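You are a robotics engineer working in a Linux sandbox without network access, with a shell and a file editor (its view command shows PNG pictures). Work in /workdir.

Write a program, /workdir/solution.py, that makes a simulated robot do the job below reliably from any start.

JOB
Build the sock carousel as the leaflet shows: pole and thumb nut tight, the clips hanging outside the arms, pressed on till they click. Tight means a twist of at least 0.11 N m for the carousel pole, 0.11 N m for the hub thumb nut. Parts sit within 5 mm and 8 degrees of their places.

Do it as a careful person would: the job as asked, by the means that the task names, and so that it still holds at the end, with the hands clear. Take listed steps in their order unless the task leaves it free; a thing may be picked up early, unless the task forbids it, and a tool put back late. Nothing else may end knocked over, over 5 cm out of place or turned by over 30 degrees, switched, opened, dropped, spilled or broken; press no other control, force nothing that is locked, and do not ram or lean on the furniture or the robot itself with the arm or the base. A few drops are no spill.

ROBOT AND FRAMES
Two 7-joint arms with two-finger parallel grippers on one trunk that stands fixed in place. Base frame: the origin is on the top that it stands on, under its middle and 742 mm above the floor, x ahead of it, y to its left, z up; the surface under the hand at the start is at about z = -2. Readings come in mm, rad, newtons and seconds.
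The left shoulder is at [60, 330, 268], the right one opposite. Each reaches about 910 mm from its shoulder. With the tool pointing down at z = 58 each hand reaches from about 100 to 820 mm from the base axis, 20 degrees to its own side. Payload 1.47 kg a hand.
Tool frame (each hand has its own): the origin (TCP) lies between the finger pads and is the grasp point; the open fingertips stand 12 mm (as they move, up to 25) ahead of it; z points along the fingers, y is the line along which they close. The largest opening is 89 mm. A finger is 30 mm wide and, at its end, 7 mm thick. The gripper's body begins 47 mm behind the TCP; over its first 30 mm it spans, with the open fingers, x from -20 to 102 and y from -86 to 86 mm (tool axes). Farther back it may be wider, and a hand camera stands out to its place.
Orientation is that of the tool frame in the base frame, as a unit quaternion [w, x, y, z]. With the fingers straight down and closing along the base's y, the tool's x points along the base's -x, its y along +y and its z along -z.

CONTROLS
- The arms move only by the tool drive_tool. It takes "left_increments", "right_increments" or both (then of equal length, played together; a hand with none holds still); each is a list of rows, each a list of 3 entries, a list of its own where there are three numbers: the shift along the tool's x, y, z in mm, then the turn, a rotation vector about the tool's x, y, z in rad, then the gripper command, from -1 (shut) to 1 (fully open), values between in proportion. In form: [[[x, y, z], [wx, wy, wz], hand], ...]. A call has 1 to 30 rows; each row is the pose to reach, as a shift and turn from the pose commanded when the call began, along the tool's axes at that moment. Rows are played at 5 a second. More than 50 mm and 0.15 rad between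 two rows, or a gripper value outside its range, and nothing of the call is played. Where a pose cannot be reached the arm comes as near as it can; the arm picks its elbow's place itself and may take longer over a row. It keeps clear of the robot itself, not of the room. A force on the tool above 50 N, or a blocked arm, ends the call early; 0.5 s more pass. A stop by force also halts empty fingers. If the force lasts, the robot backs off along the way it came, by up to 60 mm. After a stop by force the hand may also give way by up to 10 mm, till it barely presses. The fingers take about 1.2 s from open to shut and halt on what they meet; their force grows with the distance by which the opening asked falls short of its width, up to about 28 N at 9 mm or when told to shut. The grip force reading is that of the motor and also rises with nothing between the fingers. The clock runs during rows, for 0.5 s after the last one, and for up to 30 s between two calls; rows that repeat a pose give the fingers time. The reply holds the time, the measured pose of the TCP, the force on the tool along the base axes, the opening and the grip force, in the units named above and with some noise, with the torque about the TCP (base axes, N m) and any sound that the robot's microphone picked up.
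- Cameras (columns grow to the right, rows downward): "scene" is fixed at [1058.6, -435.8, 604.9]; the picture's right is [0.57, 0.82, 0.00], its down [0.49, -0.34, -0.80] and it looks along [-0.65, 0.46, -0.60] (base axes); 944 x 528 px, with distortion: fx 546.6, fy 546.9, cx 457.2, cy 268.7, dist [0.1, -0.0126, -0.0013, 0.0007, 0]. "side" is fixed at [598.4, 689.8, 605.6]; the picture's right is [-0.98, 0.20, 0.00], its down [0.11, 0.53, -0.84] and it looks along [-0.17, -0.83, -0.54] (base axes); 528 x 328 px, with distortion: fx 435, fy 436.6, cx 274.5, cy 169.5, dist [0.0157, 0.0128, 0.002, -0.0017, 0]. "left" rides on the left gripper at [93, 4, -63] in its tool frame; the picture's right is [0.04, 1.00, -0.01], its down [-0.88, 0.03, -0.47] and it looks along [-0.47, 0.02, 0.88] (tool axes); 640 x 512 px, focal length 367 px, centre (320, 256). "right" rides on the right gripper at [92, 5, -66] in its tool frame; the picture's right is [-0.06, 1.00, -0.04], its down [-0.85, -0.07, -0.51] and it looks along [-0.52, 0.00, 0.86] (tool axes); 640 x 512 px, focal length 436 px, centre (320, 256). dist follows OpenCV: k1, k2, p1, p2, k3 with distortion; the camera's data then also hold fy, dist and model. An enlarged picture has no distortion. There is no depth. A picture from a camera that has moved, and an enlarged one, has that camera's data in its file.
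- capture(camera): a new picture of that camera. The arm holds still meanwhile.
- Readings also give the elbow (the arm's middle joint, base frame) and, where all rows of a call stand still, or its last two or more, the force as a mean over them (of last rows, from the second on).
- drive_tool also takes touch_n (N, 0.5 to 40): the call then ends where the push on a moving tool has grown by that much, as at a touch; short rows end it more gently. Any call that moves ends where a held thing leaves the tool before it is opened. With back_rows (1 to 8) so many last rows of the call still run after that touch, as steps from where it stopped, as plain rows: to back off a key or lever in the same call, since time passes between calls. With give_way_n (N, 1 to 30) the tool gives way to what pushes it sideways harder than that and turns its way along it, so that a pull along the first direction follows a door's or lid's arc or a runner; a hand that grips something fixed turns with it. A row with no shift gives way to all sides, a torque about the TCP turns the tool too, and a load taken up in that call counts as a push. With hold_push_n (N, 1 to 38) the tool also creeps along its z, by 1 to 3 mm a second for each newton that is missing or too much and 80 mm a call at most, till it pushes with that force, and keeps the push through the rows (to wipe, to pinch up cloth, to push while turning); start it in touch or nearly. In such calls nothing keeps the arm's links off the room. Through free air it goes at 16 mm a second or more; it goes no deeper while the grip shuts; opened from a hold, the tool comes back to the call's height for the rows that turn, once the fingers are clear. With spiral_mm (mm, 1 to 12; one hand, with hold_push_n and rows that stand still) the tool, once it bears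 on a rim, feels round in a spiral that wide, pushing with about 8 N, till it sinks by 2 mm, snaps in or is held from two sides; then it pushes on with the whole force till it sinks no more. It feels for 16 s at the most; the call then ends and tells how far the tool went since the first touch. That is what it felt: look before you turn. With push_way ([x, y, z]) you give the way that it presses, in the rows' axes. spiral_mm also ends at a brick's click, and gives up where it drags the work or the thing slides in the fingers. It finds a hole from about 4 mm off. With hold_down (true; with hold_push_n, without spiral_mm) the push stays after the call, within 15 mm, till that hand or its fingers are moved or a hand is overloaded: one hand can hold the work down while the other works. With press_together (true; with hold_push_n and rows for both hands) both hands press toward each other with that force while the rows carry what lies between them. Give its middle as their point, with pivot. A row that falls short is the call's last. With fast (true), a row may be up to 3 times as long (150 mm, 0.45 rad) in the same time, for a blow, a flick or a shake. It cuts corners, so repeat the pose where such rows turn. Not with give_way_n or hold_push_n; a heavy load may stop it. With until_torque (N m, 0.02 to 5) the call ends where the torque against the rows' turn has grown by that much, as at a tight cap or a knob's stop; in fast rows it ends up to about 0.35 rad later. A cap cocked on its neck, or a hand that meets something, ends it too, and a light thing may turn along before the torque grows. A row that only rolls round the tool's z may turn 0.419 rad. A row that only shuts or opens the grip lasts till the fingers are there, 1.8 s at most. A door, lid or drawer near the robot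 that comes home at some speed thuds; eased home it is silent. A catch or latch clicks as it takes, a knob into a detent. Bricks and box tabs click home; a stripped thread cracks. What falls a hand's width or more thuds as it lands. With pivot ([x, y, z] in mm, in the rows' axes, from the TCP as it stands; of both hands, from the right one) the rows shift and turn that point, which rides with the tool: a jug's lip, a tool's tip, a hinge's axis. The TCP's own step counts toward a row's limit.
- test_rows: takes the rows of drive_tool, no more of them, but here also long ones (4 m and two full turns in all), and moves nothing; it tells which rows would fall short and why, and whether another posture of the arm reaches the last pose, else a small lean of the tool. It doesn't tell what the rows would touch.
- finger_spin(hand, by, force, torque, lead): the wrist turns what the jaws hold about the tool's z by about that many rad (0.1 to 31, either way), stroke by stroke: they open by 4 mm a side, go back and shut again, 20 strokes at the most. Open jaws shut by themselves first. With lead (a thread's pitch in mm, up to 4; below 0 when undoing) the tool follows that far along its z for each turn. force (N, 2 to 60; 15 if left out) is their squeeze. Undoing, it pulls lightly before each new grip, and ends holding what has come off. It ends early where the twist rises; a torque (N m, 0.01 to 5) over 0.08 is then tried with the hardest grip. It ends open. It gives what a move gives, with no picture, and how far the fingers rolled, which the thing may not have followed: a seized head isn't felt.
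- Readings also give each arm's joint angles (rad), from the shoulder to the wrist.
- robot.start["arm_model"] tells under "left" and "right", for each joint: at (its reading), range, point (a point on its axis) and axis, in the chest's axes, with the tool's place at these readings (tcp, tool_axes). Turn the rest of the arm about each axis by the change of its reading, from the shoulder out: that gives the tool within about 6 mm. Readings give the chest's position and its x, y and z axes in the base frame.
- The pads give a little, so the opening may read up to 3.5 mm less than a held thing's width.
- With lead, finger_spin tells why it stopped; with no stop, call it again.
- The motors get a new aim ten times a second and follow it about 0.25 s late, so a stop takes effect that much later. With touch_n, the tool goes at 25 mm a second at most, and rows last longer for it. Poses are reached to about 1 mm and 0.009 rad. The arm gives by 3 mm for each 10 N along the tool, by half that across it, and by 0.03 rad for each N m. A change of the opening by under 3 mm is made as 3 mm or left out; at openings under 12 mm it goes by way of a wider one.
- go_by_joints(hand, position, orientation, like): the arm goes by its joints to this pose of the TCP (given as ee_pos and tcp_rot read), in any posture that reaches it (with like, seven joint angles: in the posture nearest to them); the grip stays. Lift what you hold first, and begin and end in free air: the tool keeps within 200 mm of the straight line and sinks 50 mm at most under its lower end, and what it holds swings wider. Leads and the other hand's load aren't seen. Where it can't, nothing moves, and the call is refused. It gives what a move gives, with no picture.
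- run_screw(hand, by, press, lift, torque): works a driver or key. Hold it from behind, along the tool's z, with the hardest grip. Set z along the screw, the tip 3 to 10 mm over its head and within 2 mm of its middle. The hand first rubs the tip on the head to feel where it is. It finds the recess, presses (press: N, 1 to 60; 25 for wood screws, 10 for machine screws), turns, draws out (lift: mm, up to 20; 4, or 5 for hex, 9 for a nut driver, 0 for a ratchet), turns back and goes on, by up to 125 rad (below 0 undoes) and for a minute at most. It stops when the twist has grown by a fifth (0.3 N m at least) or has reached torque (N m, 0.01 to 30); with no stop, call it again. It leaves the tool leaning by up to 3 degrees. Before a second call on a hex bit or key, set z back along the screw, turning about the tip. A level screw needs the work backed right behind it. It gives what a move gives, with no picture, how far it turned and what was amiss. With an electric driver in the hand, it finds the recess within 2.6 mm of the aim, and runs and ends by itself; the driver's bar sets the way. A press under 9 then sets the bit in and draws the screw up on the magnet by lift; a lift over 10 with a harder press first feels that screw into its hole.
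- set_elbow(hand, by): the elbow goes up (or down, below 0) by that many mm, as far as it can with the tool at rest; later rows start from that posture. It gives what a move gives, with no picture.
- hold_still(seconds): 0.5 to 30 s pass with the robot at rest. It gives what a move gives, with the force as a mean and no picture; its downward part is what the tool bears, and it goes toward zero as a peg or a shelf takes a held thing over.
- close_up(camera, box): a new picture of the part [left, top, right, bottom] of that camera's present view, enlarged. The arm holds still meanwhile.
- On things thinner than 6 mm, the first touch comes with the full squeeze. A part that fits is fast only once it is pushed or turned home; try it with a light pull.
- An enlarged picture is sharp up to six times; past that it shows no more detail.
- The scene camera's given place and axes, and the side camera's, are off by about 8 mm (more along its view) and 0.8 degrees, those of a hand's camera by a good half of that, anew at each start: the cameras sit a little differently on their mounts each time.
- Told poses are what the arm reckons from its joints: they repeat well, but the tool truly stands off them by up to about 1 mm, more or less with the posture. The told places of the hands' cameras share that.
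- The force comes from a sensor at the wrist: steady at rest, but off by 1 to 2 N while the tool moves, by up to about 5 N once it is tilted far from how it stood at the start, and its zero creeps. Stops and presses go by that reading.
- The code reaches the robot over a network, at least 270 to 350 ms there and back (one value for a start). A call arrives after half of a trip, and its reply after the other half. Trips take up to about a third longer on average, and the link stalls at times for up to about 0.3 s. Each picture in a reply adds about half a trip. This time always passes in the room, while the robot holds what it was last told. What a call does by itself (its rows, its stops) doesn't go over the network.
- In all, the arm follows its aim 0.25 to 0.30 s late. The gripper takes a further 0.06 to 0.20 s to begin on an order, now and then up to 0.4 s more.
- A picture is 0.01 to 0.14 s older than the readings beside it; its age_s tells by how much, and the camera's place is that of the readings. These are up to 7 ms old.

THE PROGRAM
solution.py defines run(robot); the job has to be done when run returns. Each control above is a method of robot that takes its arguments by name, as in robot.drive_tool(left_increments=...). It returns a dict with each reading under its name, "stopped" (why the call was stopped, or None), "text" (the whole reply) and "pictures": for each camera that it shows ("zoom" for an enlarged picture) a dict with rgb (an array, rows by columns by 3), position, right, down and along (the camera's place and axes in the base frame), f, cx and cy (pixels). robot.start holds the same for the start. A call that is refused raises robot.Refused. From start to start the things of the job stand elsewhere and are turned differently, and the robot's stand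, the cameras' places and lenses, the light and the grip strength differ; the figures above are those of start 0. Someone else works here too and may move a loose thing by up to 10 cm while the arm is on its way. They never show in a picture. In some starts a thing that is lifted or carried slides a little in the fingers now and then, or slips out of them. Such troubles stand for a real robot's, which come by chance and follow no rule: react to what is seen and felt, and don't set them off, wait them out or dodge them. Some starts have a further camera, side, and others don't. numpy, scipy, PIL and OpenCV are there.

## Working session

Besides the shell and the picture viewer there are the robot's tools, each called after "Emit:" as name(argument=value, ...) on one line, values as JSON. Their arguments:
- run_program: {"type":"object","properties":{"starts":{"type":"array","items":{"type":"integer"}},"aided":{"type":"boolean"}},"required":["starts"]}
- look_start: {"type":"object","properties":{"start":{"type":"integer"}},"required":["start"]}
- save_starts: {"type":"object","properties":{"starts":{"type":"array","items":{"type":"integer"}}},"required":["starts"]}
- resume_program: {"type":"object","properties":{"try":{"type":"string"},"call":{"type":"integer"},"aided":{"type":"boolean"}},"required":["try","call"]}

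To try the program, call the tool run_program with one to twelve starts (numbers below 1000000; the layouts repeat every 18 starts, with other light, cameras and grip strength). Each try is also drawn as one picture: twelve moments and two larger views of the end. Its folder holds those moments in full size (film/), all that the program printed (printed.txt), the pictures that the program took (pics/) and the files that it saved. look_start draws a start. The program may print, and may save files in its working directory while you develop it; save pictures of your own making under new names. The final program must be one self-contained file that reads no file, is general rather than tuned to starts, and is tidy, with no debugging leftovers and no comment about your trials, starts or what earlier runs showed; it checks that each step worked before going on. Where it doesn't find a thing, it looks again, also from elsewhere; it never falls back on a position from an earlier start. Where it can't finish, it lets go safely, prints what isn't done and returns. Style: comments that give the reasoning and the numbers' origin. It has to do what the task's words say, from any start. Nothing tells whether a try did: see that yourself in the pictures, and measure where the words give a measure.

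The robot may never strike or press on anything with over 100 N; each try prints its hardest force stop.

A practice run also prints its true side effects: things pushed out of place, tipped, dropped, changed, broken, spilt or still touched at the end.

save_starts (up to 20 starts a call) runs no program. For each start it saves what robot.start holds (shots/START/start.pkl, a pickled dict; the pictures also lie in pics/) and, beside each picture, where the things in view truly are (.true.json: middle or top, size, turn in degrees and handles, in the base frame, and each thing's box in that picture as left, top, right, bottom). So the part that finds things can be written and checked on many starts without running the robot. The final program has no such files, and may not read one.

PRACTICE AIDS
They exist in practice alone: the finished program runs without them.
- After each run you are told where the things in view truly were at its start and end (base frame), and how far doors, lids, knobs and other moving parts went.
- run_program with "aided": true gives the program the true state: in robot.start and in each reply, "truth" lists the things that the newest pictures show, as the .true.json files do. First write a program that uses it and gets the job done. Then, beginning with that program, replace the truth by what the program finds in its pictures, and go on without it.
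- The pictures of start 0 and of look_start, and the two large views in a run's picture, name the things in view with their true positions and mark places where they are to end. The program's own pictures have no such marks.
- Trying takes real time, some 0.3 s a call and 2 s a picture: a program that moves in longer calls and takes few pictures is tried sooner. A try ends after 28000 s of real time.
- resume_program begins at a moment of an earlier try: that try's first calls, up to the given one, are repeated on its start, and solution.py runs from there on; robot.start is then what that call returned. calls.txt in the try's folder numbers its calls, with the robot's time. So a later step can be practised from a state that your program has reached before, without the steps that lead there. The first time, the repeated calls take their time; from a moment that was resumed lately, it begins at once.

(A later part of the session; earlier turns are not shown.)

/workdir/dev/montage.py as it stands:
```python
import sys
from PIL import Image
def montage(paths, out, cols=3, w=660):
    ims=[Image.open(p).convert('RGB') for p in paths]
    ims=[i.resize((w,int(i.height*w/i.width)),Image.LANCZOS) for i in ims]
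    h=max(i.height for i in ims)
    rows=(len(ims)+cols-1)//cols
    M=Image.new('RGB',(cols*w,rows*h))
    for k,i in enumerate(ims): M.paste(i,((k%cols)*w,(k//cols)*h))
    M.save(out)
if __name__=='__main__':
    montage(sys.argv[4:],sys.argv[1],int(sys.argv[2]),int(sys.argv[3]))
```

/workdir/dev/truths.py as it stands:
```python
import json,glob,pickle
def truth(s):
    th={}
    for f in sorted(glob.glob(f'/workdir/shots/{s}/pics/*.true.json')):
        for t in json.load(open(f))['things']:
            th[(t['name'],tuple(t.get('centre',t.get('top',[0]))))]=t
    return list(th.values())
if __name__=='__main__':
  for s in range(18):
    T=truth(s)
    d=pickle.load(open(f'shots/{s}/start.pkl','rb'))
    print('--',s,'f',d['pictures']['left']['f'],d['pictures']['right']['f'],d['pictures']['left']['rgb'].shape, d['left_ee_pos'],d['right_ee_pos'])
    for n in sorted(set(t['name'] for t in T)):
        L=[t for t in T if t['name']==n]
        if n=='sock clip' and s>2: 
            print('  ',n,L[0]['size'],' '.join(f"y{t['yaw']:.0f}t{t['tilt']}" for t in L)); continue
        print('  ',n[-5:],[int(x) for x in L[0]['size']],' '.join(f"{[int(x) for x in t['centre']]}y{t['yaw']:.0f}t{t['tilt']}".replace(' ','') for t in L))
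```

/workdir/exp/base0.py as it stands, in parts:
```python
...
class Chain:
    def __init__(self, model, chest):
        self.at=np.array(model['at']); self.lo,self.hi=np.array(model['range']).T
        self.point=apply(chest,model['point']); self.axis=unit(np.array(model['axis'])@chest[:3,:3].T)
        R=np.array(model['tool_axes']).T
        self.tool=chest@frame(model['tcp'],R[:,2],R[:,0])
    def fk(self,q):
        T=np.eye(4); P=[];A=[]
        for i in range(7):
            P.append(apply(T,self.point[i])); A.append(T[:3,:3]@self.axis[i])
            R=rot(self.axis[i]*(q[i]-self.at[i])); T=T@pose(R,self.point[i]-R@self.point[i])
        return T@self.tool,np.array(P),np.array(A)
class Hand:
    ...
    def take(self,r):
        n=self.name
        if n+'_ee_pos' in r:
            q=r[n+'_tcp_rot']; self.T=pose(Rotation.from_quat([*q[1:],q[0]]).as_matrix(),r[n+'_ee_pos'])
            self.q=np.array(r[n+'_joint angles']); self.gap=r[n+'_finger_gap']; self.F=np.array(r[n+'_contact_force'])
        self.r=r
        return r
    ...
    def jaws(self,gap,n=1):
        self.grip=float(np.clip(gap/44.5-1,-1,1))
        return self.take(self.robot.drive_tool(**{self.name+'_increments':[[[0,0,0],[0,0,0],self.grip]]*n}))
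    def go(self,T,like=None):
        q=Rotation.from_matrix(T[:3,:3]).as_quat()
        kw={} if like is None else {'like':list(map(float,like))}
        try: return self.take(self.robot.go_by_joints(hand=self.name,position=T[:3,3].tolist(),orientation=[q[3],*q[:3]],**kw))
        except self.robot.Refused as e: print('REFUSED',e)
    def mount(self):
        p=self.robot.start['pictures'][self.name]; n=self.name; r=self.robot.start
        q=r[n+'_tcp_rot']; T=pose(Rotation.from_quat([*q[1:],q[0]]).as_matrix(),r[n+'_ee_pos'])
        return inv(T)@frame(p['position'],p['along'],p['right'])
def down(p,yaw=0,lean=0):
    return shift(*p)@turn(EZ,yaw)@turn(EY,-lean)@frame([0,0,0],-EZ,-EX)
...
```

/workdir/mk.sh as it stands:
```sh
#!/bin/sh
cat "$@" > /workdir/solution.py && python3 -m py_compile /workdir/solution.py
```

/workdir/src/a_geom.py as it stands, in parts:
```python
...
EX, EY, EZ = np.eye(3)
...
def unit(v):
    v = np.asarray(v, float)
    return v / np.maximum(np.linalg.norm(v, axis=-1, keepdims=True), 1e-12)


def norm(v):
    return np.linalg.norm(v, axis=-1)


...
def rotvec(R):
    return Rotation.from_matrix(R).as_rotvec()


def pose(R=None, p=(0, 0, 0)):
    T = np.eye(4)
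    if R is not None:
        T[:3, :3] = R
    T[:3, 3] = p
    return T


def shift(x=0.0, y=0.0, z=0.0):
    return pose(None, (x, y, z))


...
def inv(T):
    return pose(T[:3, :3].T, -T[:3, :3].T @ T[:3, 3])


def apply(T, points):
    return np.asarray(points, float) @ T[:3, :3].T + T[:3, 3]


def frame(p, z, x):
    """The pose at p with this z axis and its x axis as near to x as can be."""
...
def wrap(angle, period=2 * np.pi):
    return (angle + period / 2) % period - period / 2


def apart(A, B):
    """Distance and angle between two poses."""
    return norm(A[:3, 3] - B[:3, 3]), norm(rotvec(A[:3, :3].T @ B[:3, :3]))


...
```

Emit:
run_program(starts=[4,16])

```text
start 4: the program ran to its end; ended at 28 s after 28 calls; force stops 0; side effects: none; picture: runs/006_start4/film.png
truly, at the start (base frame, mm): arm hub middle [404.0, -275.0, 12.0], turned 55.0 degrees; hub cover middle [375.0, -171.0, 8.0], turned 140.0 degrees; carousel arm middle [324.0, -329.0, 8.0], turned -102.0 degrees; carousel arm middle [236.0, -290.0, 21.0], turned -164.0 degrees; carousel arm middle [269.0, -253.0, 21.0], turned -178.0 degrees; carousel arm middle [267.0, -215.0, 21.0], turned 3.0 degrees; carousel arm middle [279.0, -164.0, 21.0], turned -170.0 degrees; carousel arm middle [272.0, -145.0, 8.0], turned -116.0 degrees; carousel pole middle [710.0, -136.0, 17.0], turned -70.0 degrees; hub thumb nut middle [567.0, -105.0, 10.0], turned 166.0 degrees; sock clip middle [628.0, -301.0, 29.0], turned -111.0 degrees; sock clip middle [669.0, -298.0, 29.0], turned -86.0 degrees; sock clip middle [696.0, -282.0, 31.0], turned -88.0 degrees; sock clip middle [732.0, -281.0, 31.0], turned -88.0 degrees; sock clip middle [767.0, -280.0, 31.0], turned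 -88.0 degrees; sock clip middle [815.0, -278.0, 31.0], turned -73.0 degrees
truly, at the end (base frame, mm): arm hub middle [404.0, -275.0, 12.0], turned 55.0 degrees; hub cover middle [375.0, -171.0, 8.0], turned 140.0 degrees; carousel arm middle [324.0, -329.0, 8.0], turned -102.0 degrees; carousel arm middle [236.0, -290.0, 21.0], turned -164.0 degrees; carousel arm middle [269.0, -253.0, 21.0], turned -178.0 degrees; carousel arm middle [267.0, -215.0, 21.0], turned 3.0 degrees; carousel arm middle [279.0, -164.0, 21.0], turned -170.0 degrees; carousel arm middle [272.0, -145.0, 8.0], turned -116.0 degrees; carousel pole middle [710.0, -136.0, 17.0], turned -70.0 degrees; hub thumb nut middle [567.0, -105.0, 10.0], turned 166.0 degrees; sock clip middle [628.0, -301.0, 29.0], turned -111.0 degrees; sock clip middle [669.0, -298.0, 29.0], turned -86.0 degrees; sock clip middle [696.0, -282.0, 31.0], turned -88.0 degrees; sock clip middle [732.0, -281.0, 31.0], turned -88.0 degrees; sock clip middle [767.0, -280.0, 31.0], turned -88.0 degrees; sock clip middle [815.0, -278.0, 31.0], turned -73.0 degrees
wall 1799046486.5216172
REFUSED it found no way there; nothing moved
[ 0.73  0.28  0.15  0.87 -0.04  1.99 -2.29]
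88.8
56.0
28.8
12.0
[-0.89 -0.35  0.69  1.74  0.22  1.67  1.36]
12.0
28.8
56.0
88.8
REFUSED it found no way there; nothing moved
[ 0.73  0.28  0.15  0.87 -0.04  1.99 -2.29]
REFUSED it found no way there; nothing moved
[ 0.73  0.28  0.15  0.87 -0.04  1.99 -2.29]
[ 0.49 -0.48 -0.04  1.59  1.1   1.31 -0.93]
wall 1799046517.1625202

start 16: the program ran to its end; ended at 30 s after 28 calls; force stops 0; side effects: none; picture: runs/006_start16/film.png
truly, at the start (base frame, mm): arm hub middle [395.0, -293.0, 15.0], turned -82.0 degrees; hub cover middle [391.0, -178.0, 12.0], turned 99.0 degrees; carousel arm middle [320.0, -380.0, 12.0], turned -178.0 degrees; carousel arm middle [136.0, -153.0, 1.0], turned -80.0 degrees; carousel arm middle [234.0, -87.0, 5.0], turned 84.0 degrees; carousel arm middle [285.0, -241.0, 24.0], turned -174.0 degrees; carousel arm middle [289.0, -210.0, 24.0], turned 178.0 degrees; carousel arm middle [302.0, -171.0, 24.0], turned -7.0 degrees; carousel pole middle [728.0, -128.0, 22.0], turned 96.0 degrees; hub thumb nut middle [504.0, -132.0, 13.0], turned -76.0 degrees; sock clip middle [654.0, -284.0, 35.0], turned -84.0 degrees; sock clip middle [683.0, -293.0, 34.0], turned -94.0 degrees; sock clip middle [725.0, -276.0, 35.0], turned -84.0 degrees; sock clip middle [758.0, -283.0, 34.0], turned -88.0 degrees; sock clip middle [796.0, -269.0, 35.0], turned -84.0 degrees; sock clip middle [831.0, -265.0, 35.0], turned -84.0 degrees
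truly, at the end (base frame, mm): arm hub middle [395.0, -293.0, 15.0], turned -82.0 degrees; hub cover middle [391.0, -178.0, 12.0], turned 99.0 degrees; carousel arm middle [320.0, -380.0, 12.0], turned -178.0 degrees; carousel arm middle [136.0, -153.0, 1.0], turned -80.0 degrees; carousel arm middle [234.0, -87.0, 5.0], turned 84.0 degrees; carousel arm middle [285.0, -241.0, 24.0], turned -174.0 degrees; carousel arm middle [289.0, -210.0, 24.0], turned 178.0 degrees; carousel arm middle [302.0, -171.0, 24.0], turned -7.0 degrees; carousel pole middle [728.0, -128.0, 22.0], turned 96.0 degrees; hub thumb nut middle [504.0, -132.0, 13.0], turned -76.0 degrees; sock clip middle [654.0, -284.0, 35.0], turned -84.0 degrees; sock clip middle [683.0, -293.0, 34.0], turned -94.0 degrees; sock clip middle [725.0, -276.0, 35.0], turned -84.0 degrees; sock clip middle [758.0, -283.0, 34.0], turned -88.0 degrees; sock clip middle [796.0, -269.0, 35.0], turned -84.0 degrees; sock clip middle [831.0, -265.0, 35.0], turned -84.0 degrees
wall 1799046486.7623632
REFUSED it found no way there; nothing moved
[ 0.6   0.56  0.17  0.38 -0.11  2.21 -2.46]
88.9
56.2
28.8
11.9
[-0.89 -0.35  0.69  1.74  0.22  1.67  1.36]
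11.9
28.8
56.2
88.9
REFUSED it found no way there; nothing moved
[ 0.6   0.56  0.17  0.38 -0.11  2.21 -2.46]
REFUSED it found no way there; nothing moved
[ 0.6   0.56  0.17  0.38 -0.11  2.21 -2.46]
[ 0.34 -0.49  0.01  1.57  1.13  1.43 -0.88]
wall 1799046518.820483
```

```bash
cd /workdir; ls runs;  python3 dev/montage.py dev/m1.png 4 480 $(ls runs/*_start4/pics/*.png | tail -12)
```

```text
002_start1
003_start15
004_start15
005_start15
006_start16
006_start4
```

View /workdir/dev/m1.png

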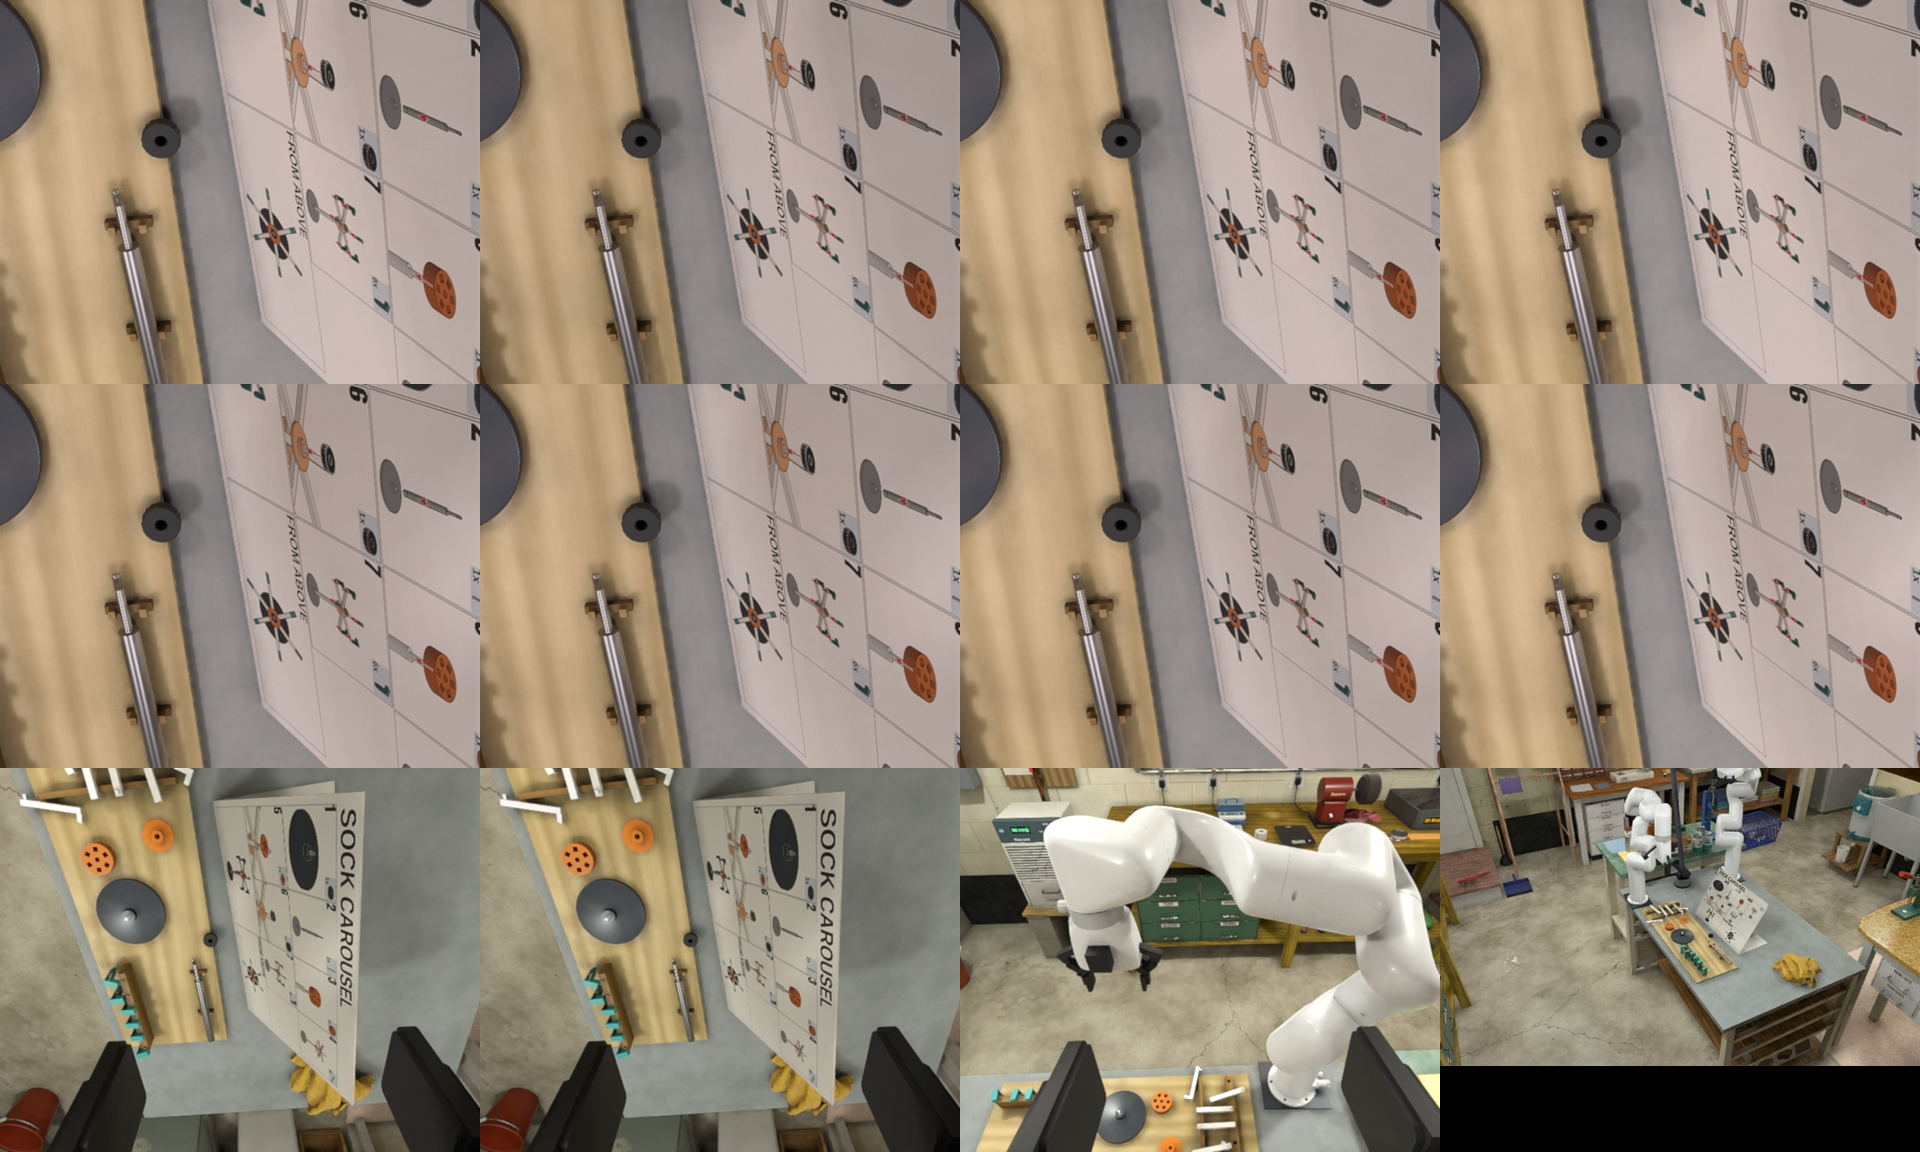

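```bash
cd /workdir
cat > /tmp/t.py <<'E'
exec(open('src/a_geom.py').read()); exec(open('exp/base0.py').read())
np.set_printoptions(precision=3)
for s in (0,5):
  d=pickle.load(open(f'shots/{s}/start.pkl','rb'))
  for h in ('left','right'):
    c=Chain(d['arm_model'][h],np.eye(4))
    T,P,A=c.fk(np.zeros(7)); print(h,T[:3].round(3).tolist()); print(np.hstack([P,A]).round(1).tolist())
E
python3 /tmp/t.py
```

```text
left [[-1.0, 0.0, -0.0, -41.158], [-0.0, -1.0, 0.0, 330.079], [-0.0, 0.0, 1.0, 882.342]]
[[60.0, 330.0, 0.0, 0.0, 0.0, -1.0], [60.0, 330.0, 0.0, -0.0, 1.0, 0.0], [60.1, 330.0, 293.1, 0.0, -0.0, -1.0], [112.5, 330.1, 293.0, -0.0, 1.0, 0.0], [34.9, 330.0, 635.5, 0.0, -0.0, -1.0], [34.9, 330.0, 635.5, -0.0, 1.0, -0.0], [-41.1, 330.0, 732.5, 0.0, -0.0, -1.0]]
right [[-1.0, 0.0, 0.0, -40.939], [-0.0, -1.0, -0.0, -330.016], [0.0, -0.0, 1.0, 882.233]]
[[60.0, -330.0, 0.0, 0.0, 0.0, 1.0], [60.0, -330.0, 0.0, -0.0, 1.0, 0.0], [60.0, -330.0, 293.1, 0.0, -0.0, 1.0], [112.5, -330.0, 293.0, -0.0, 1.0, 0.0], [35.1, -330.0, 635.5, 0.0, -0.0, 1.0], [35.1, -330.0, 635.5, -0.0, 1.0, 0.0], [-40.9, -330.0, 732.4, 0.0, -0.0, 1.0]]
left [[-1.0, 0.0, -0.0, -41.016], [-0.0, -1.0, 0.0, 329.935], [-0.0, 0.0, 1.0, 882.249]]
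[[60.0, 330.0, 0.0, 0.0, 0.0, -1.0], [60.0, 330.0, 0.0, 0.0, 1.0, 0.0], [60.0, 330.0, 293.1, 0.0, -0.0, -1.0], [112.5, 330.0, 293.0, -0.0, 1.0, -0.0], [35.0, 330.0, 635.4, 0.0, -0.0, -1.0], [35.0, 330.0, 635.4, -0.0, 1.0, -0.0], [-41.1, 330.0, 732.4, 0.0, -0.0, -1.0]]
right [[-1.0, -0.0, 0.0, -40.968], [0.0, -1.0, -0.0, -329.89], [0.0, -0.0, 1.0, 882.27]]
[[60.0, -330.0, 0.0, 0.0, 0.0, 1.0], [60.0, -330.0, 0.0, 0.0, 1.0, 0.0], [60.0, -330.0, 293.0, 0.0, -0.0, 1.0], [112.5, -329.9, 293.0, 0.0, 1.0, 0.0], [35.0, -330.0, 635.5, -0.0, -0.0, 1.0], [35.0, -330.0, 635.5, 0.0, 1.0, 0.0], [-41.0, -329.9, 732.5, 0.0, -0.0, 1.0]]
```

```bash
cd /workdir && cat > src/b_solids.py <<'E'
# --------------------------------------------------------------------------
# Solids: boxes and cylinders stand for every part, fixture and gripper, both
# for keeping clear of them and for matching their edges in the pictures.
# --------------------------------------------------------------------------

class Solid:
    """A box, or a cylinder round its z axis, with rounded edges. A hole has no bulk: only its rims are seen."""

    def __init__(self, T, half, round_=False, fillet=0.0, hole=False):
        self.T, self.half = T, np.asarray(half, float)
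        self.round, self.fillet, self.hole = round_, fillet, hole
        reach = np.abs(T[:3, :3]) @ self.half
        self.low, self.high = T[:3, 3] - reach, T[:3, 3] + reach

    def placed(self, T):
        return Solid(T @ self.T, self.half, self.round, self.fillet, self.hole)

    def scaled(self, s):
        return Solid(pose(self.T[:3, :3], self.T[:3, 3] * s), self.half * s, self.round, self.fillet * s, self.hole)

    def distance(self, points):
        """Signed distance of points from the surface."""
        p = np.abs((points - self.T[:3, 3]) @ self.T[:3, :3])
        if self.round:
            d = np.stack([np.hypot(p[..., 0], p[..., 1]), p[..., 2]], -1) - self.half[1:]
        else:
            d = p - self.half
        return norm(np.maximum(d, 0)) + np.minimum(d.max(-1), 0)

    def hides(self, points, eye, grow=0.0):
        """Which of the lines of sight from the points to the eye pass through the solid."""
        R, half = self.T[:3, :3], np.maximum(self.half + grow, 0.01)
        start, way = (points - self.T[:3, 3]) @ R, (eye - points) @ R
        way = np.where(np.abs(way) < 1e-9, 1e-9, way)
        a, b = (-half - start) / way, (half - start) / way
        enter, leave = np.minimum(a, b).max(1), np.maximum(a, b).min(1)
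        if self.round:
            qa = (way[:, :2] ** 2).sum(1)
            qb = (way[:, :2] * start[:, :2]).sum(1)
            root = np.sqrt(np.maximum(qb ** 2 - qa * ((start[:, :2] ** 2).sum(1) - half[0] ** 2), 0))
            enter, leave = np.maximum(enter, (-qb - root) / qa), np.minimum(leave, (-qb + root) / qa)
        return np.maximum(enter, 0) < np.minimum(leave, 1)

    def balls(self, largest, spacing=1.5):
        """Balls (x, y, z, radius) that line the surface from inside."""
        r = min(largest, self.half.min())
        core = self.half - r
        ticks = [np.linspace(-c, c, int(np.ceil(2 * c / (spacing * r) - 1e-6)) + 1) for c in core]
        p = np.stack(np.meshgrid(*ticks, indexing="ij"), -1).reshape(-1, 3)
        p = p[(np.abs(p) > core - 1e-6).any(1)]
        if self.round:
            p[:, :2] *= (np.abs(p[:, :2]).max(1) / np.maximum(norm(p[:, :2]), 1e-9))[:, None]
        return np.column_stack([apply(self.T, p), np.full(len(p), r)])


def box(x, y, z, fillet=0.0, hole=False):
    """A box from three spans, each (from, to) or a width centred on zero."""
    spans = np.array([sorted(s) if np.ndim(s) else (-s / 2, s / 2) for s in (x, y, z)], float)
    return Solid(shift(*spans.mean(1)), np.diff(spans)[:, 0] / 2, False, fillet, hole)


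def rod(diameter, z, fillet=0.0, hole=False):
    return Solid(shift(z=np.mean(z)), (diameter / 2, diameter / 2, abs(z[1] - z[0]) / 2), True, fillet, hole)


def placed(solids, T):
    return [s.placed(T) for s in solids if not s.hole]


def carried(balls, poses):
    """The balls (n, 4) at each of the poses (m, 4, 4), as (m, n, 4)."""
    poses = np.asarray(poses)
    out = np.empty((len(poses), len(balls), 4))
    out[..., :3] = balls[:, :3] @ poses[:, :3, :3].transpose(0, 2, 1) + poses[:, None, :3, 3]
    out[..., 3] = balls[:, 3]
    return out


def room(balls, solids, enough=20.0):
    """For each set of balls in (m, n, 4): its least distance from the solids, capped at enough."""
    least = np.full(len(balls), float(enough))
    if balls.size == 0:
        return least
    centre, radius = balls[..., :3], balls[..., 3]
    low = (centre - radius[..., None]).min(1) - enough
    high = (centre + radius[..., None]).max(1) + enough
    for s in solids:
        near = np.flatnonzero(((low < s.high) & (high > s.low)).all(1))
        if len(near):
            least[near] = np.minimum(least[near], (s.distance(centre[near]) - radius[near]).min(1))
    return least


def room_between(a, b):
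    """Least distance between the balls a (m, n, 4) and b (m or 1, k, 4), for each of the m."""
    pa, pb = a[..., :3], b[..., :3]
    square = (pa ** 2).sum(-1)[:, :, None] + (pb ** 2).sum(-1)[:, None] - 2 * pa @ pb.transpose(0, 2, 1)
    return (np.sqrt(np.maximum(square, 0)) - a[:, :, None, 3] - b[:, None, :, 3]).min((1, 2))


E
cat > src/c_kin.py <<'E'
# --------------------------------------------------------------------------
# The robot's own shape and kinematics.
# --------------------------------------------------------------------------

FULL_GAP = 89.0

# Balls round the links of an arm that stands straight up (all joints zero),
# from its shoulder: (joints before it, x, y, z, radius), sized from pictures.
LINK_BALLS = np.array([
    (0, 0, 0, -265, 66), (0, 0, 0, -215, 50), (0, 0, 0, -170, 50), (0, 0, 0, -125, 50),
    (1, 0, 0, -70, 54), (1, 0, -25, 0, 52), (1, 0, 50, 0, 54),
    (2, 0, 45, 65, 52), (2, 0, 20, 125, 54),
    (3, 0, 0, 185, 49), (3, 25, -10, 240, 54), (3, 52, -25, 293, 50), (4, 52, 40, 293, 48),
    (4, 15, 35, 350, 48), (4, -25, 15, 405, 48),
    (5, -25, 0, 460, 44), (5, -25, 0, 515, 44), (5, -25, 35, 575, 40), (5, -25, 45, 635, 42),
    (6, -30, -15, 635, 44), (6, -101, 0, 610, 44), (6, -101, 0, 665, 44), (7, -101, 0, 720, 43)], float)


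def tip_reach(gap):
    """How far the fingertips stand ahead of the TCP. The fingers swing on 55 mm
    links: 12 mm when open, and the full 25 mm at an opening of 18 mm."""
    return np.sqrt(55.0 ** 2 - (gap / 2 - 9.0) ** 2) - 29.9


def finger_solids(gap):
    tip, y = tip_reach(gap), gap / 2
    solids = []
    for side in (-1, 1):
        solids += [box(31, (side * y, side * (y + 7)), (tip - 40, tip), 1.5),
                   box(15, (side * (y + 6), side * (y + 12)), (tip - 40, tip - 8)),
                   box(31, (side * (y + 1), side * (y + 22)), (tip - 56, tip - 38)),
                   box(31, (side * (y + 10), side * (y + 36)), (tip - 72, tip - 46)),
                   box(24, (side * 20, side * (y + 41)), (-100, tip - 62))]
    return solids


def palm_solids(camera):
    """The gripper's body and, round the given place of its lens, the camera's housing."""
    return [box(42, 62, (-75, -47)), box(70, 96, (-135, -75)), box(46, 46, (-26, 2)).placed(camera)]


class Chain:
    """One arm's kinematics, from the joint axes that the robot tells at the start."""

    def __init__(self, model, chest):
        self.lo, self.hi = np.array(model["range"]).T
        self.point, self.axis = apply(chest, model["point"]), unit(np.array(model["axis"]) @ chest[:3, :3].T)
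        x, _, z = np.array(model["tool_axes"])
        self.tool = chest @ frame(model["tcp"], z, x)
        # Refer everything to the posture with all joints at zero.
        G = self.links(-np.array([model["at"]]))[0]
        self.point = np.array([apply(G[i], self.point[i]) for i in range(7)])
        self.axis = np.array([G[i, :3, :3] @ self.axis[i] for i in range(7)])
        self.tool = G[7] @ self.tool
        self.shoulder = self.point[0]

    def links(self, Q):
        """For postures (m, 7): how the stand and each of the seven links are displaced, (m, 8, 4, 4)."""
        K = np.cross(np.eye(3)[None], self.axis[:, None])
        R = np.eye(3) + np.sin(Q)[..., None, None] * K + (1 - np.cos(Q))[..., None, None] * (K @ K)
        G = np.tile(np.eye(4), (len(Q), 8, 1, 1))
        G[:, 1:, :3, :3] = R
        G[:, 1:, :3, 3] = self.point - (R @ self.point[..., None])[..., 0]
        for i in range(2, 8):
            G[:, i] = G[:, i - 1] @ G[:, i]
        return G

    def tcp(self, Q):
        return self.links(np.atleast_2d(Q))[:, 7] @ self.tool

    def balls(self, Q):
        G = self.links(np.atleast_2d(Q))[:, LINK_BALLS[:, 0].astype(int)]
        out = np.empty(G.shape[:2] + (4,))
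        out[..., :3] = (G[..., :3, :3] @ (LINK_BALLS[:, 1:4] + self.shoulder)[..., None])[..., 0] + G[..., :3, 3]
        out[..., 3] = LINK_BALLS[:, 4]
        return out

    def solve(self, goals, Q, relax=0.0, steps=24, margin=0.1):
        """Damped least squares from the postures Q to the tool poses. With relax, the spare freedom
        draws the elbow up. Returns the postures and which of them reach, off the joints' stops."""
        Q = np.array(Q, float)
        for step in range(steps):
            G = self.links(Q)
            T = G[:, 7] @ self.tool
            # A length of 300 mm counts like one radian.
            error = np.hstack([(goals[..., :3, 3] - T[:, :3, 3]) / 300,
                               rotvec(goals[..., :3, :3] @ T[:, :3, :3].transpose(0, 2, 1))])
            if step == steps - 1 or (not relax and np.abs(error).max() < 2e-4):
                break
            axes = (G[:, :7, :3, :3] @ self.axis[..., None])[..., 0]
            points = (G[:, :7, :3, :3] @ self.point[..., None])[..., 0] + G[:, :7, :3, 3]
            Jt = np.concatenate([np.cross(axes, T[:, None, :3, 3] - points) / 300, axes], 2)
            J = Jt.transpose(0, 2, 1)
            wish = np.zeros_like(Q)
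            if relax and step < steps - 6:
                wish = relax * (np.clip(Q, self.lo + 0.45, self.hi - 0.45) - Q) * 3
                wish[:, 2] -= relax * Q[:, 2]
            rest = error[..., None] - J @ wish[..., None]
            move = wish + (Jt @ np.linalg.solve(J @ Jt + 4e-4 * np.eye(6), rest))[..., 0]
            Q += move / np.maximum(np.abs(move).max(1, keepdims=True) / 0.6, 1)
            if relax:
                Q[:, ::2] = wrap(Q[:, ::2])
            Q[:, 1::2] = np.clip(Q[:, 1::2], self.lo[1::2], self.hi[1::2])
            # The elbow is straight at 0.4 rad; stay on the bent side of that.
            Q[:, 3] = np.maximum(Q[:, 3], 0.62)
        inside = ((Q > self.lo + margin) & (Q < self.hi - margin)).all(1)
        return Q, inside & (np.abs(error).max(1) < 2e-3)

    def postures(self, goals):
        """For each of the tool poses: the postures that reach it, the most comfortable first."""
        goals = np.asarray(goals)
        seeds = np.array([(0, 0, 0, 1.7, 0, 1.3, 0), (0, 0, 0, 1.7, 1.5, 1.3, 0), (0, 0, 0, 1.7, -1.5, 1.3, 0),
                          (0, 0, 0, 1.7, 0, -0.8, 0), (0.9, 0, -0.9, 1.9, 0, 1.3, 0), (-0.9, 0, 0.9, 1.9, 0, 1.3, 0)])
        wrist = goals[:, :3, 3] - 247 * goals[:, :3, 2] - self.shoulder
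        Q = np.tile(seeds, (len(goals), 1, 1))
        Q[..., 0] += (np.arctan2(wrist[:, 1], wrist[:, 0]) * self.axis[0, 2])[:, None]
        Q, goal = Q.reshape(-1, 7), np.repeat(goals, len(seeds), 0)
        roll = self.tcp(Q)[:, :3, :3].transpose(0, 2, 1) @ goal[:, :3, :3]
        Q[:, 6] = np.arctan2(roll[:, 1, 0] - roll[:, 0, 1], roll[:, 0, 0] + roll[:, 1, 1]) * self.axis[6, 2]
        Q, good = self.solve(goal, Q, relax=0.15)
        found = []
        for some, ok in zip(Q.reshape(len(goals), -1, 7), good.reshape(len(goals), -1)):
            distinct = []
            for q in sorted(some[ok], key=self.strain):
                if all(np.abs(q - other).max() > 0.25 for other in distinct):
                    distinct.append(q)
            found.append(distinct)
        return found

    def strain(self, q):
        """How poor a posture is: near a stop, elbow swung out, elbow or wrist nearly straight."""
        near_stop = np.maximum(0.5 - np.minimum(q - self.lo, self.hi - q), 0)
        return (8 * (near_stop ** 2).sum() + 0.3 * q[2] ** 2 + 0.05 * q[4] ** 2
                + 4 * max(1.0 - q[3], 0) ** 2 + 4 * max(0.45 - abs(q[5]), 0) ** 2)


E
cat > exp/base1.py <<'E'
import pickle, time
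def chest(r): return pose(None,r['chest position'])
def goq(h,ch,T):
    Q=ch.postures([T])[0]
    if not Q: print('no ik'); return
    q=min(Q,key=lambda q: ch.strain(q)+.05*np.abs(q-h.q).sum()); q0=h.q.copy()
    n=int(np.ceil(np.abs(q-q0)[:6].max()/0.8))
    for k in range(n):
        qq=q0+(q-q0)*(k+1)/n
        h.go(ch.tcp(qq)[0] if k<n-1 else T,qq)
    print(h.name,q,np.abs(h.q-q).max().round(2),np.round(apart(T,h.T),3),np.round(apart(ch.tcp(h.q)[0],h.T),3),h.r['t'])
E
sed -i '/^class Chain:/,/^class Hand:/{/^class Hand:/!d}' exp/base0.py
cat > exp/e2.py <<'E'
def run(robot):
    R=Hand(robot,'right'); L=Hand(robot,'left')
    cr,cl=[Chain(robot.start['arm_model'][h],chest(robot.start)) for h in ('right','left')]
    M=L.mount(); f=robot.start['pictures']['left']['f']
    log=[]
    def cap(cam,tag,box=None):
        r=robot.capture(camera=cam) if box is None else robot.close_up(camera=cam,box=box)
        p=list(r['pictures'].values())[0]; log.append((tag,R.T,R.q,R.gap,L.q,p))
    goq(L,cl,down([350,100,450]))
    goq(R,cr,down([450,-330,420]))
    goq(L,cl,frame([450,50,470],-EY,-EX)@inv(M)); R.take(L.r)
    cap('left','all')
    for g in (89,29):
        R.jaws(g)
        cap('left','side',[200,160,440,352])
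    R.move(down([450,-330,420],np.pi/2))
    for g in (12,29,56,89):
        R.jaws(g)
        cap('left','front',[200,160,440,352])
    goq(L,cl,frame([300,100,500],[0,-1,-.2],-EX)@inv(M)); R.take(L.r)
    cap('left','all')
    goq(L,cl,frame([250,-200,900],[0,-.2,-1],-EX)@inv(M)); R.take(L.r)
    cap('left','all')
    goq(L,cl,frame([600,250,500],[-1,-1,-.2],[-1,1,0])@inv(M))
    goq(R,cr,down([300,-60,420],np.pi/4+.5))
    cap('left','all')
    cap('scene','all')
    cap('side','all',[130,0,330,124])
    pickle.dump((robot.start['arm_model'],robot.start['chest position'],R.mount(),log),open('log.pkl','wb'))
E
./mk.sh src/[abc]_*.py exp/base0.py exp/base1.py exp/e2.py
```

```text
(no output)
```

Emit:
run_program(starts=[4], aided=true)

```text
start 4: the program ran to its end; ended at 36 s after 30 calls; force stops 0; side effects: none; picture: runs/007_start4/film.png
truly, at the start (base frame, mm): arm hub middle [404.0, -275.0, 12.0], turned 55.0 degrees; hub cover middle [375.0, -171.0, 8.0], turned 140.0 degrees; carousel arm middle [324.0, -329.0, 8.0], turned -102.0 degrees; carousel arm middle [236.0, -290.0, 21.0], turned -164.0 degrees; carousel arm middle [269.0, -253.0, 21.0], turned -178.0 degrees; carousel arm middle [267.0, -215.0, 21.0], turned 3.0 degrees; carousel arm middle [279.0, -164.0, 21.0], turned -170.0 degrees; carousel arm middle [272.0, -145.0, 8.0], turned -116.0 degrees; carousel pole middle [710.0, -136.0, 17.0], turned -70.0 degrees; hub thumb nut middle [567.0, -105.0, 10.0], turned 166.0 degrees; sock clip middle [628.0, -301.0, 29.0], turned -111.0 degrees; sock clip middle [669.0, -298.0, 29.0], turned -86.0 degrees; sock clip middle [696.0, -282.0, 31.0], turned -88.0 degrees; sock clip middle [732.0, -281.0, 31.0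], turned -88.0 degrees; sock clip middle [767.0, -280.0, 31.0], turned -88.0 degrees; sock clip middle [815.0, -278.0, 31.0], turned -73.0 degrees
truly, at the end (base frame, mm): arm hub middle [404.0, -275.0, 12.0], turned 55.0 degrees; hub cover middle [375.0, -171.0, 8.0], turned 140.0 degrees; carousel arm middle [324.0, -329.0, 8.0], turned -102.0 degrees; carousel arm middle [236.0, -290.0, 21.0], turned -164.0 degrees; carousel arm middle [269.0, -253.0, 21.0], turned -178.0 degrees; carousel arm middle [267.0, -215.0, 21.0], turned 3.0 degrees; carousel arm middle [279.0, -164.0, 21.0], turned -170.0 degrees; carousel arm middle [272.0, -145.0, 8.0], turned -116.0 degrees; carousel pole middle [710.0, -136.0, 17.0], turned -70.0 degrees; hub thumb nut middle [567.0, -105.0, 10.0], turned 166.0 degrees; sock clip middle [628.0, -301.0, 29.0], turned -111.0 degrees; sock clip middle [669.0, -298.0, 29.0], turned -86.0 degrees; sock clip middle [696.0, -282.0, 31.0], turned -88.0 degrees; sock clip middle [732.0, -281.0, 31.0], turned -88.0 degrees; sock clip middle [767.0, -280.0, 31.0], turned -88.0 degrees; sock clip middle [815.0, -278.0, 31.0], turned -73.0 degrees
left [ 0.67 -0.28 -0.    1.69  0.    1.74 -2.47] 0.04 [0.6  0.01] [0.98 0.  ] 1.4
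right [-0.89 -0.35  0.68  1.74  0.22  1.67  2.93] 0.02 [0.32 0.01] [0.52 0.  ] 3.2
REFUSED it found no way there; nothing moved
left [ 0.38  0.07  0.01  2.33  2.19  1.71 -2.4 ] 0.73 [149.85   0.86] [0.83 0.  ] 7.0
left [ 0.62 -0.69 -0.2   2.82  2.    1.31 -2.24] 0.02 [0.75 0.01] [0.64 0.  ] 24.7
no ik
left [-0.17  0.78  0.06  1.21  1.58  2.51 -1.72] 0.01 [1.06 0.01] [0.29 0.  ] 30.6
right [ 0.3  -0.38  0.4   1.83  0.15  1.67  2.55] 0.02 [0.57 0.  ] [0.59 0.  ] 34.0
```

```bash
cd /workdir && cat > dev/ov_arm.py <<'E'
import glob,pickle,sys
for f in sorted(glob.glob('src/[abc]_*.py')): exec(open(f).read())
am,cp,M,log=pickle.load(open(sys.argv[1],'rb'))
ch=Chain(am['right'],pose(None,cp))
ims=[]
for k in map(int,sys.argv[2:]):
    tag,T,q,gap,ql,p=log[k]
    S=960/p['rgb'].shape[1]
    im=cv2.resize(p['rgb'],None,fx=S,fy=S,interpolation=cv2.INTER_CUBIC)
    im=(255*(im/255.)**.7).astype(np.uint8)
    C=inv(frame(p['position'],p['along'],p['right']))
    def pr(X):
        x=apply(C,X); return (x[...,:2]/x[...,2:]*p['f']+[p['cx'],p['cy']])*S,x[...,2]
    for b in ch.balls(q)[0]:
        u,z=pr(b[:3])
        if z>80: cv2.circle(im,tuple(u.astype(int).tolist()),int(b[3]*p['f']*S/z),(255,0,0),1,cv2.LINE_AA)
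    for s in placed(finger_solids(gap)+palm_solids(M),T):
        c=np.array(list(itertools.product([-1,1],repeat=3))); u,_=pr(apply(s.T,c*s.half))
        for i in range(8):
            for j in range(i):
                if (c[i]!=c[j]).sum()==1: cv2.line(im,tuple(u[i].astype(int).tolist()),tuple(u[j].astype(int).tolist()),(0,255,0),1,cv2.LINE_AA)
    o=np.zeros((768,960,3),np.uint8); o[:im.shape[0]]=im; ims.append(o)
cv2.imwrite('dev/m1.png',np.vstack([np.hstack(ims[i:i+2]) for i in range(0,len(ims),2)])[...,::-1])
E
sed -i 's/frame(\[450,50,470\],-EY,-EX)/frame([450,50,570],-EY,-EX)/; s/450,-330,420/450,-330,510/g; s/\[250,-200,900\],\[0,-.2,-1\]/[250,-30,830],[0,-.8,-1]/' exp/e2.py; ./mk.sh src/[abc]_*.py exp/base0.py exp/base1.py exp/e2.py
```

```text
(no output)
```

Emit:
run_program(starts=[4], aided=true)

```text
start 4: the program ran to its end; ended at 37 s after 30 calls; force stops 0; side effects: none; picture: runs/008_start4/film.png
truly, at the start (base frame, mm): arm hub middle [404.0, -275.0, 12.0], turned 55.0 degrees; hub cover middle [375.0, -171.0, 8.0], turned 140.0 degrees; carousel arm middle [324.0, -329.0, 8.0], turned -102.0 degrees; carousel arm middle [236.0, -290.0, 21.0], turned -164.0 degrees; carousel arm middle [269.0, -253.0, 21.0], turned -178.0 degrees; carousel arm middle [267.0, -215.0, 21.0], turned 3.0 degrees; carousel arm middle [279.0, -164.0, 21.0], turned -170.0 degrees; carousel arm middle [272.0, -145.0, 8.0], turned -116.0 degrees; carousel pole middle [710.0, -136.0, 17.0], turned -70.0 degrees; hub thumb nut middle [567.0, -105.0, 10.0], turned 166.0 degrees; sock clip middle [628.0, -301.0, 29.0], turned -111.0 degrees; sock clip middle [669.0, -298.0, 29.0], turned -86.0 degrees; sock clip middle [696.0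, -282.0, 31.0], turned -88.0 degrees; sock clip middle [732.0, -281.0, 31.0], turned -88.0 degrees; sock clip middle [767.0, -280.0, 31.0], turned -88.0 degrees; sock clip middle [815.0, -278.0, 31.0], turned -73.0 degrees
truly, at the end (base frame, mm): arm hub middle [404.0, -275.0, 12.0], turned 55.0 degrees; hub cover middle [375.0, -171.0, 8.0], turned 140.0 degrees; carousel arm middle [324.0, -329.0, 8.0], turned -102.0 degrees; carousel arm middle [236.0, -290.0, 21.0], turned -164.0 degrees; carousel arm middle [269.0, -253.0, 21.0], turned -178.0 degrees; carousel arm middle [267.0, -215.0, 21.0], turned 3.0 degrees; carousel arm middle [279.0, -164.0, 21.0], turned -170.0 degrees; carousel arm middle [272.0, -145.0, 8.0], turned -116.0 degrees; carousel pole middle [710.0, -136.0, 17.0], turned -70.0 degrees; hub thumb nut middle [567.0, -105.0, 10.0], turned 166.0 degrees; sock clip middle [628.0, -301.0, 29.0], turned -111.0 degrees; sock clip middle [669.0, -298.0, 29.0], turned -86.0 degrees; sock clip middle [696.0, -282.0, 31.0], turned -88.0 degrees; sock clip middle [732.0, -281.0, 31.0], turned -88.0 degrees; sock clip middle [767.0, -280.0, 31.0], turned -88.0 degrees; sock clip middle [815.0, -278.0, 31.0], turned -73.0 degrees
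left [ 0.67 -0.28 -0.    1.69  0.    1.74 -2.47] 0.04 [0.78 0.  ] [0.67 0.  ] 2.2
no ik
REFUSED it found no way there; nothing moved
left [ 0.44 -0.11 -0.03  2.24  2.22  1.53 -2.2 ] 0.73 [147.51   0.85] [0.7 0. ] 6.8
left [ 0.62 -0.69 -0.2   2.82  2.    1.31 -2.24] 0.02 [0.89 0.  ] [0.83 0.  ] 24.6
left [ 0.77 -0.48  0.03  1.61  0.82  1.11 -0.72] 0.01 [0.93 0.01] [0.57 0.  ] 28.9
REFUSED it found no way there; nothing moved
left [-0.17  0.78  0.06  1.21  1.58  2.51 -1.72] 0.69 [282.41   0.83] [0.51 0.  ] 31.2
right [ 0.3  -0.38  0.4   1.83  0.15  1.67  2.55] 0.01 [0.33 0.01] [0.97 0.  ] 35.4
```

```bash
cd /workdir && python3 dev/ov_arm.py runs/008_start4/log.pkl 1 3 6 7 8 9
```

```text
(no output)
```

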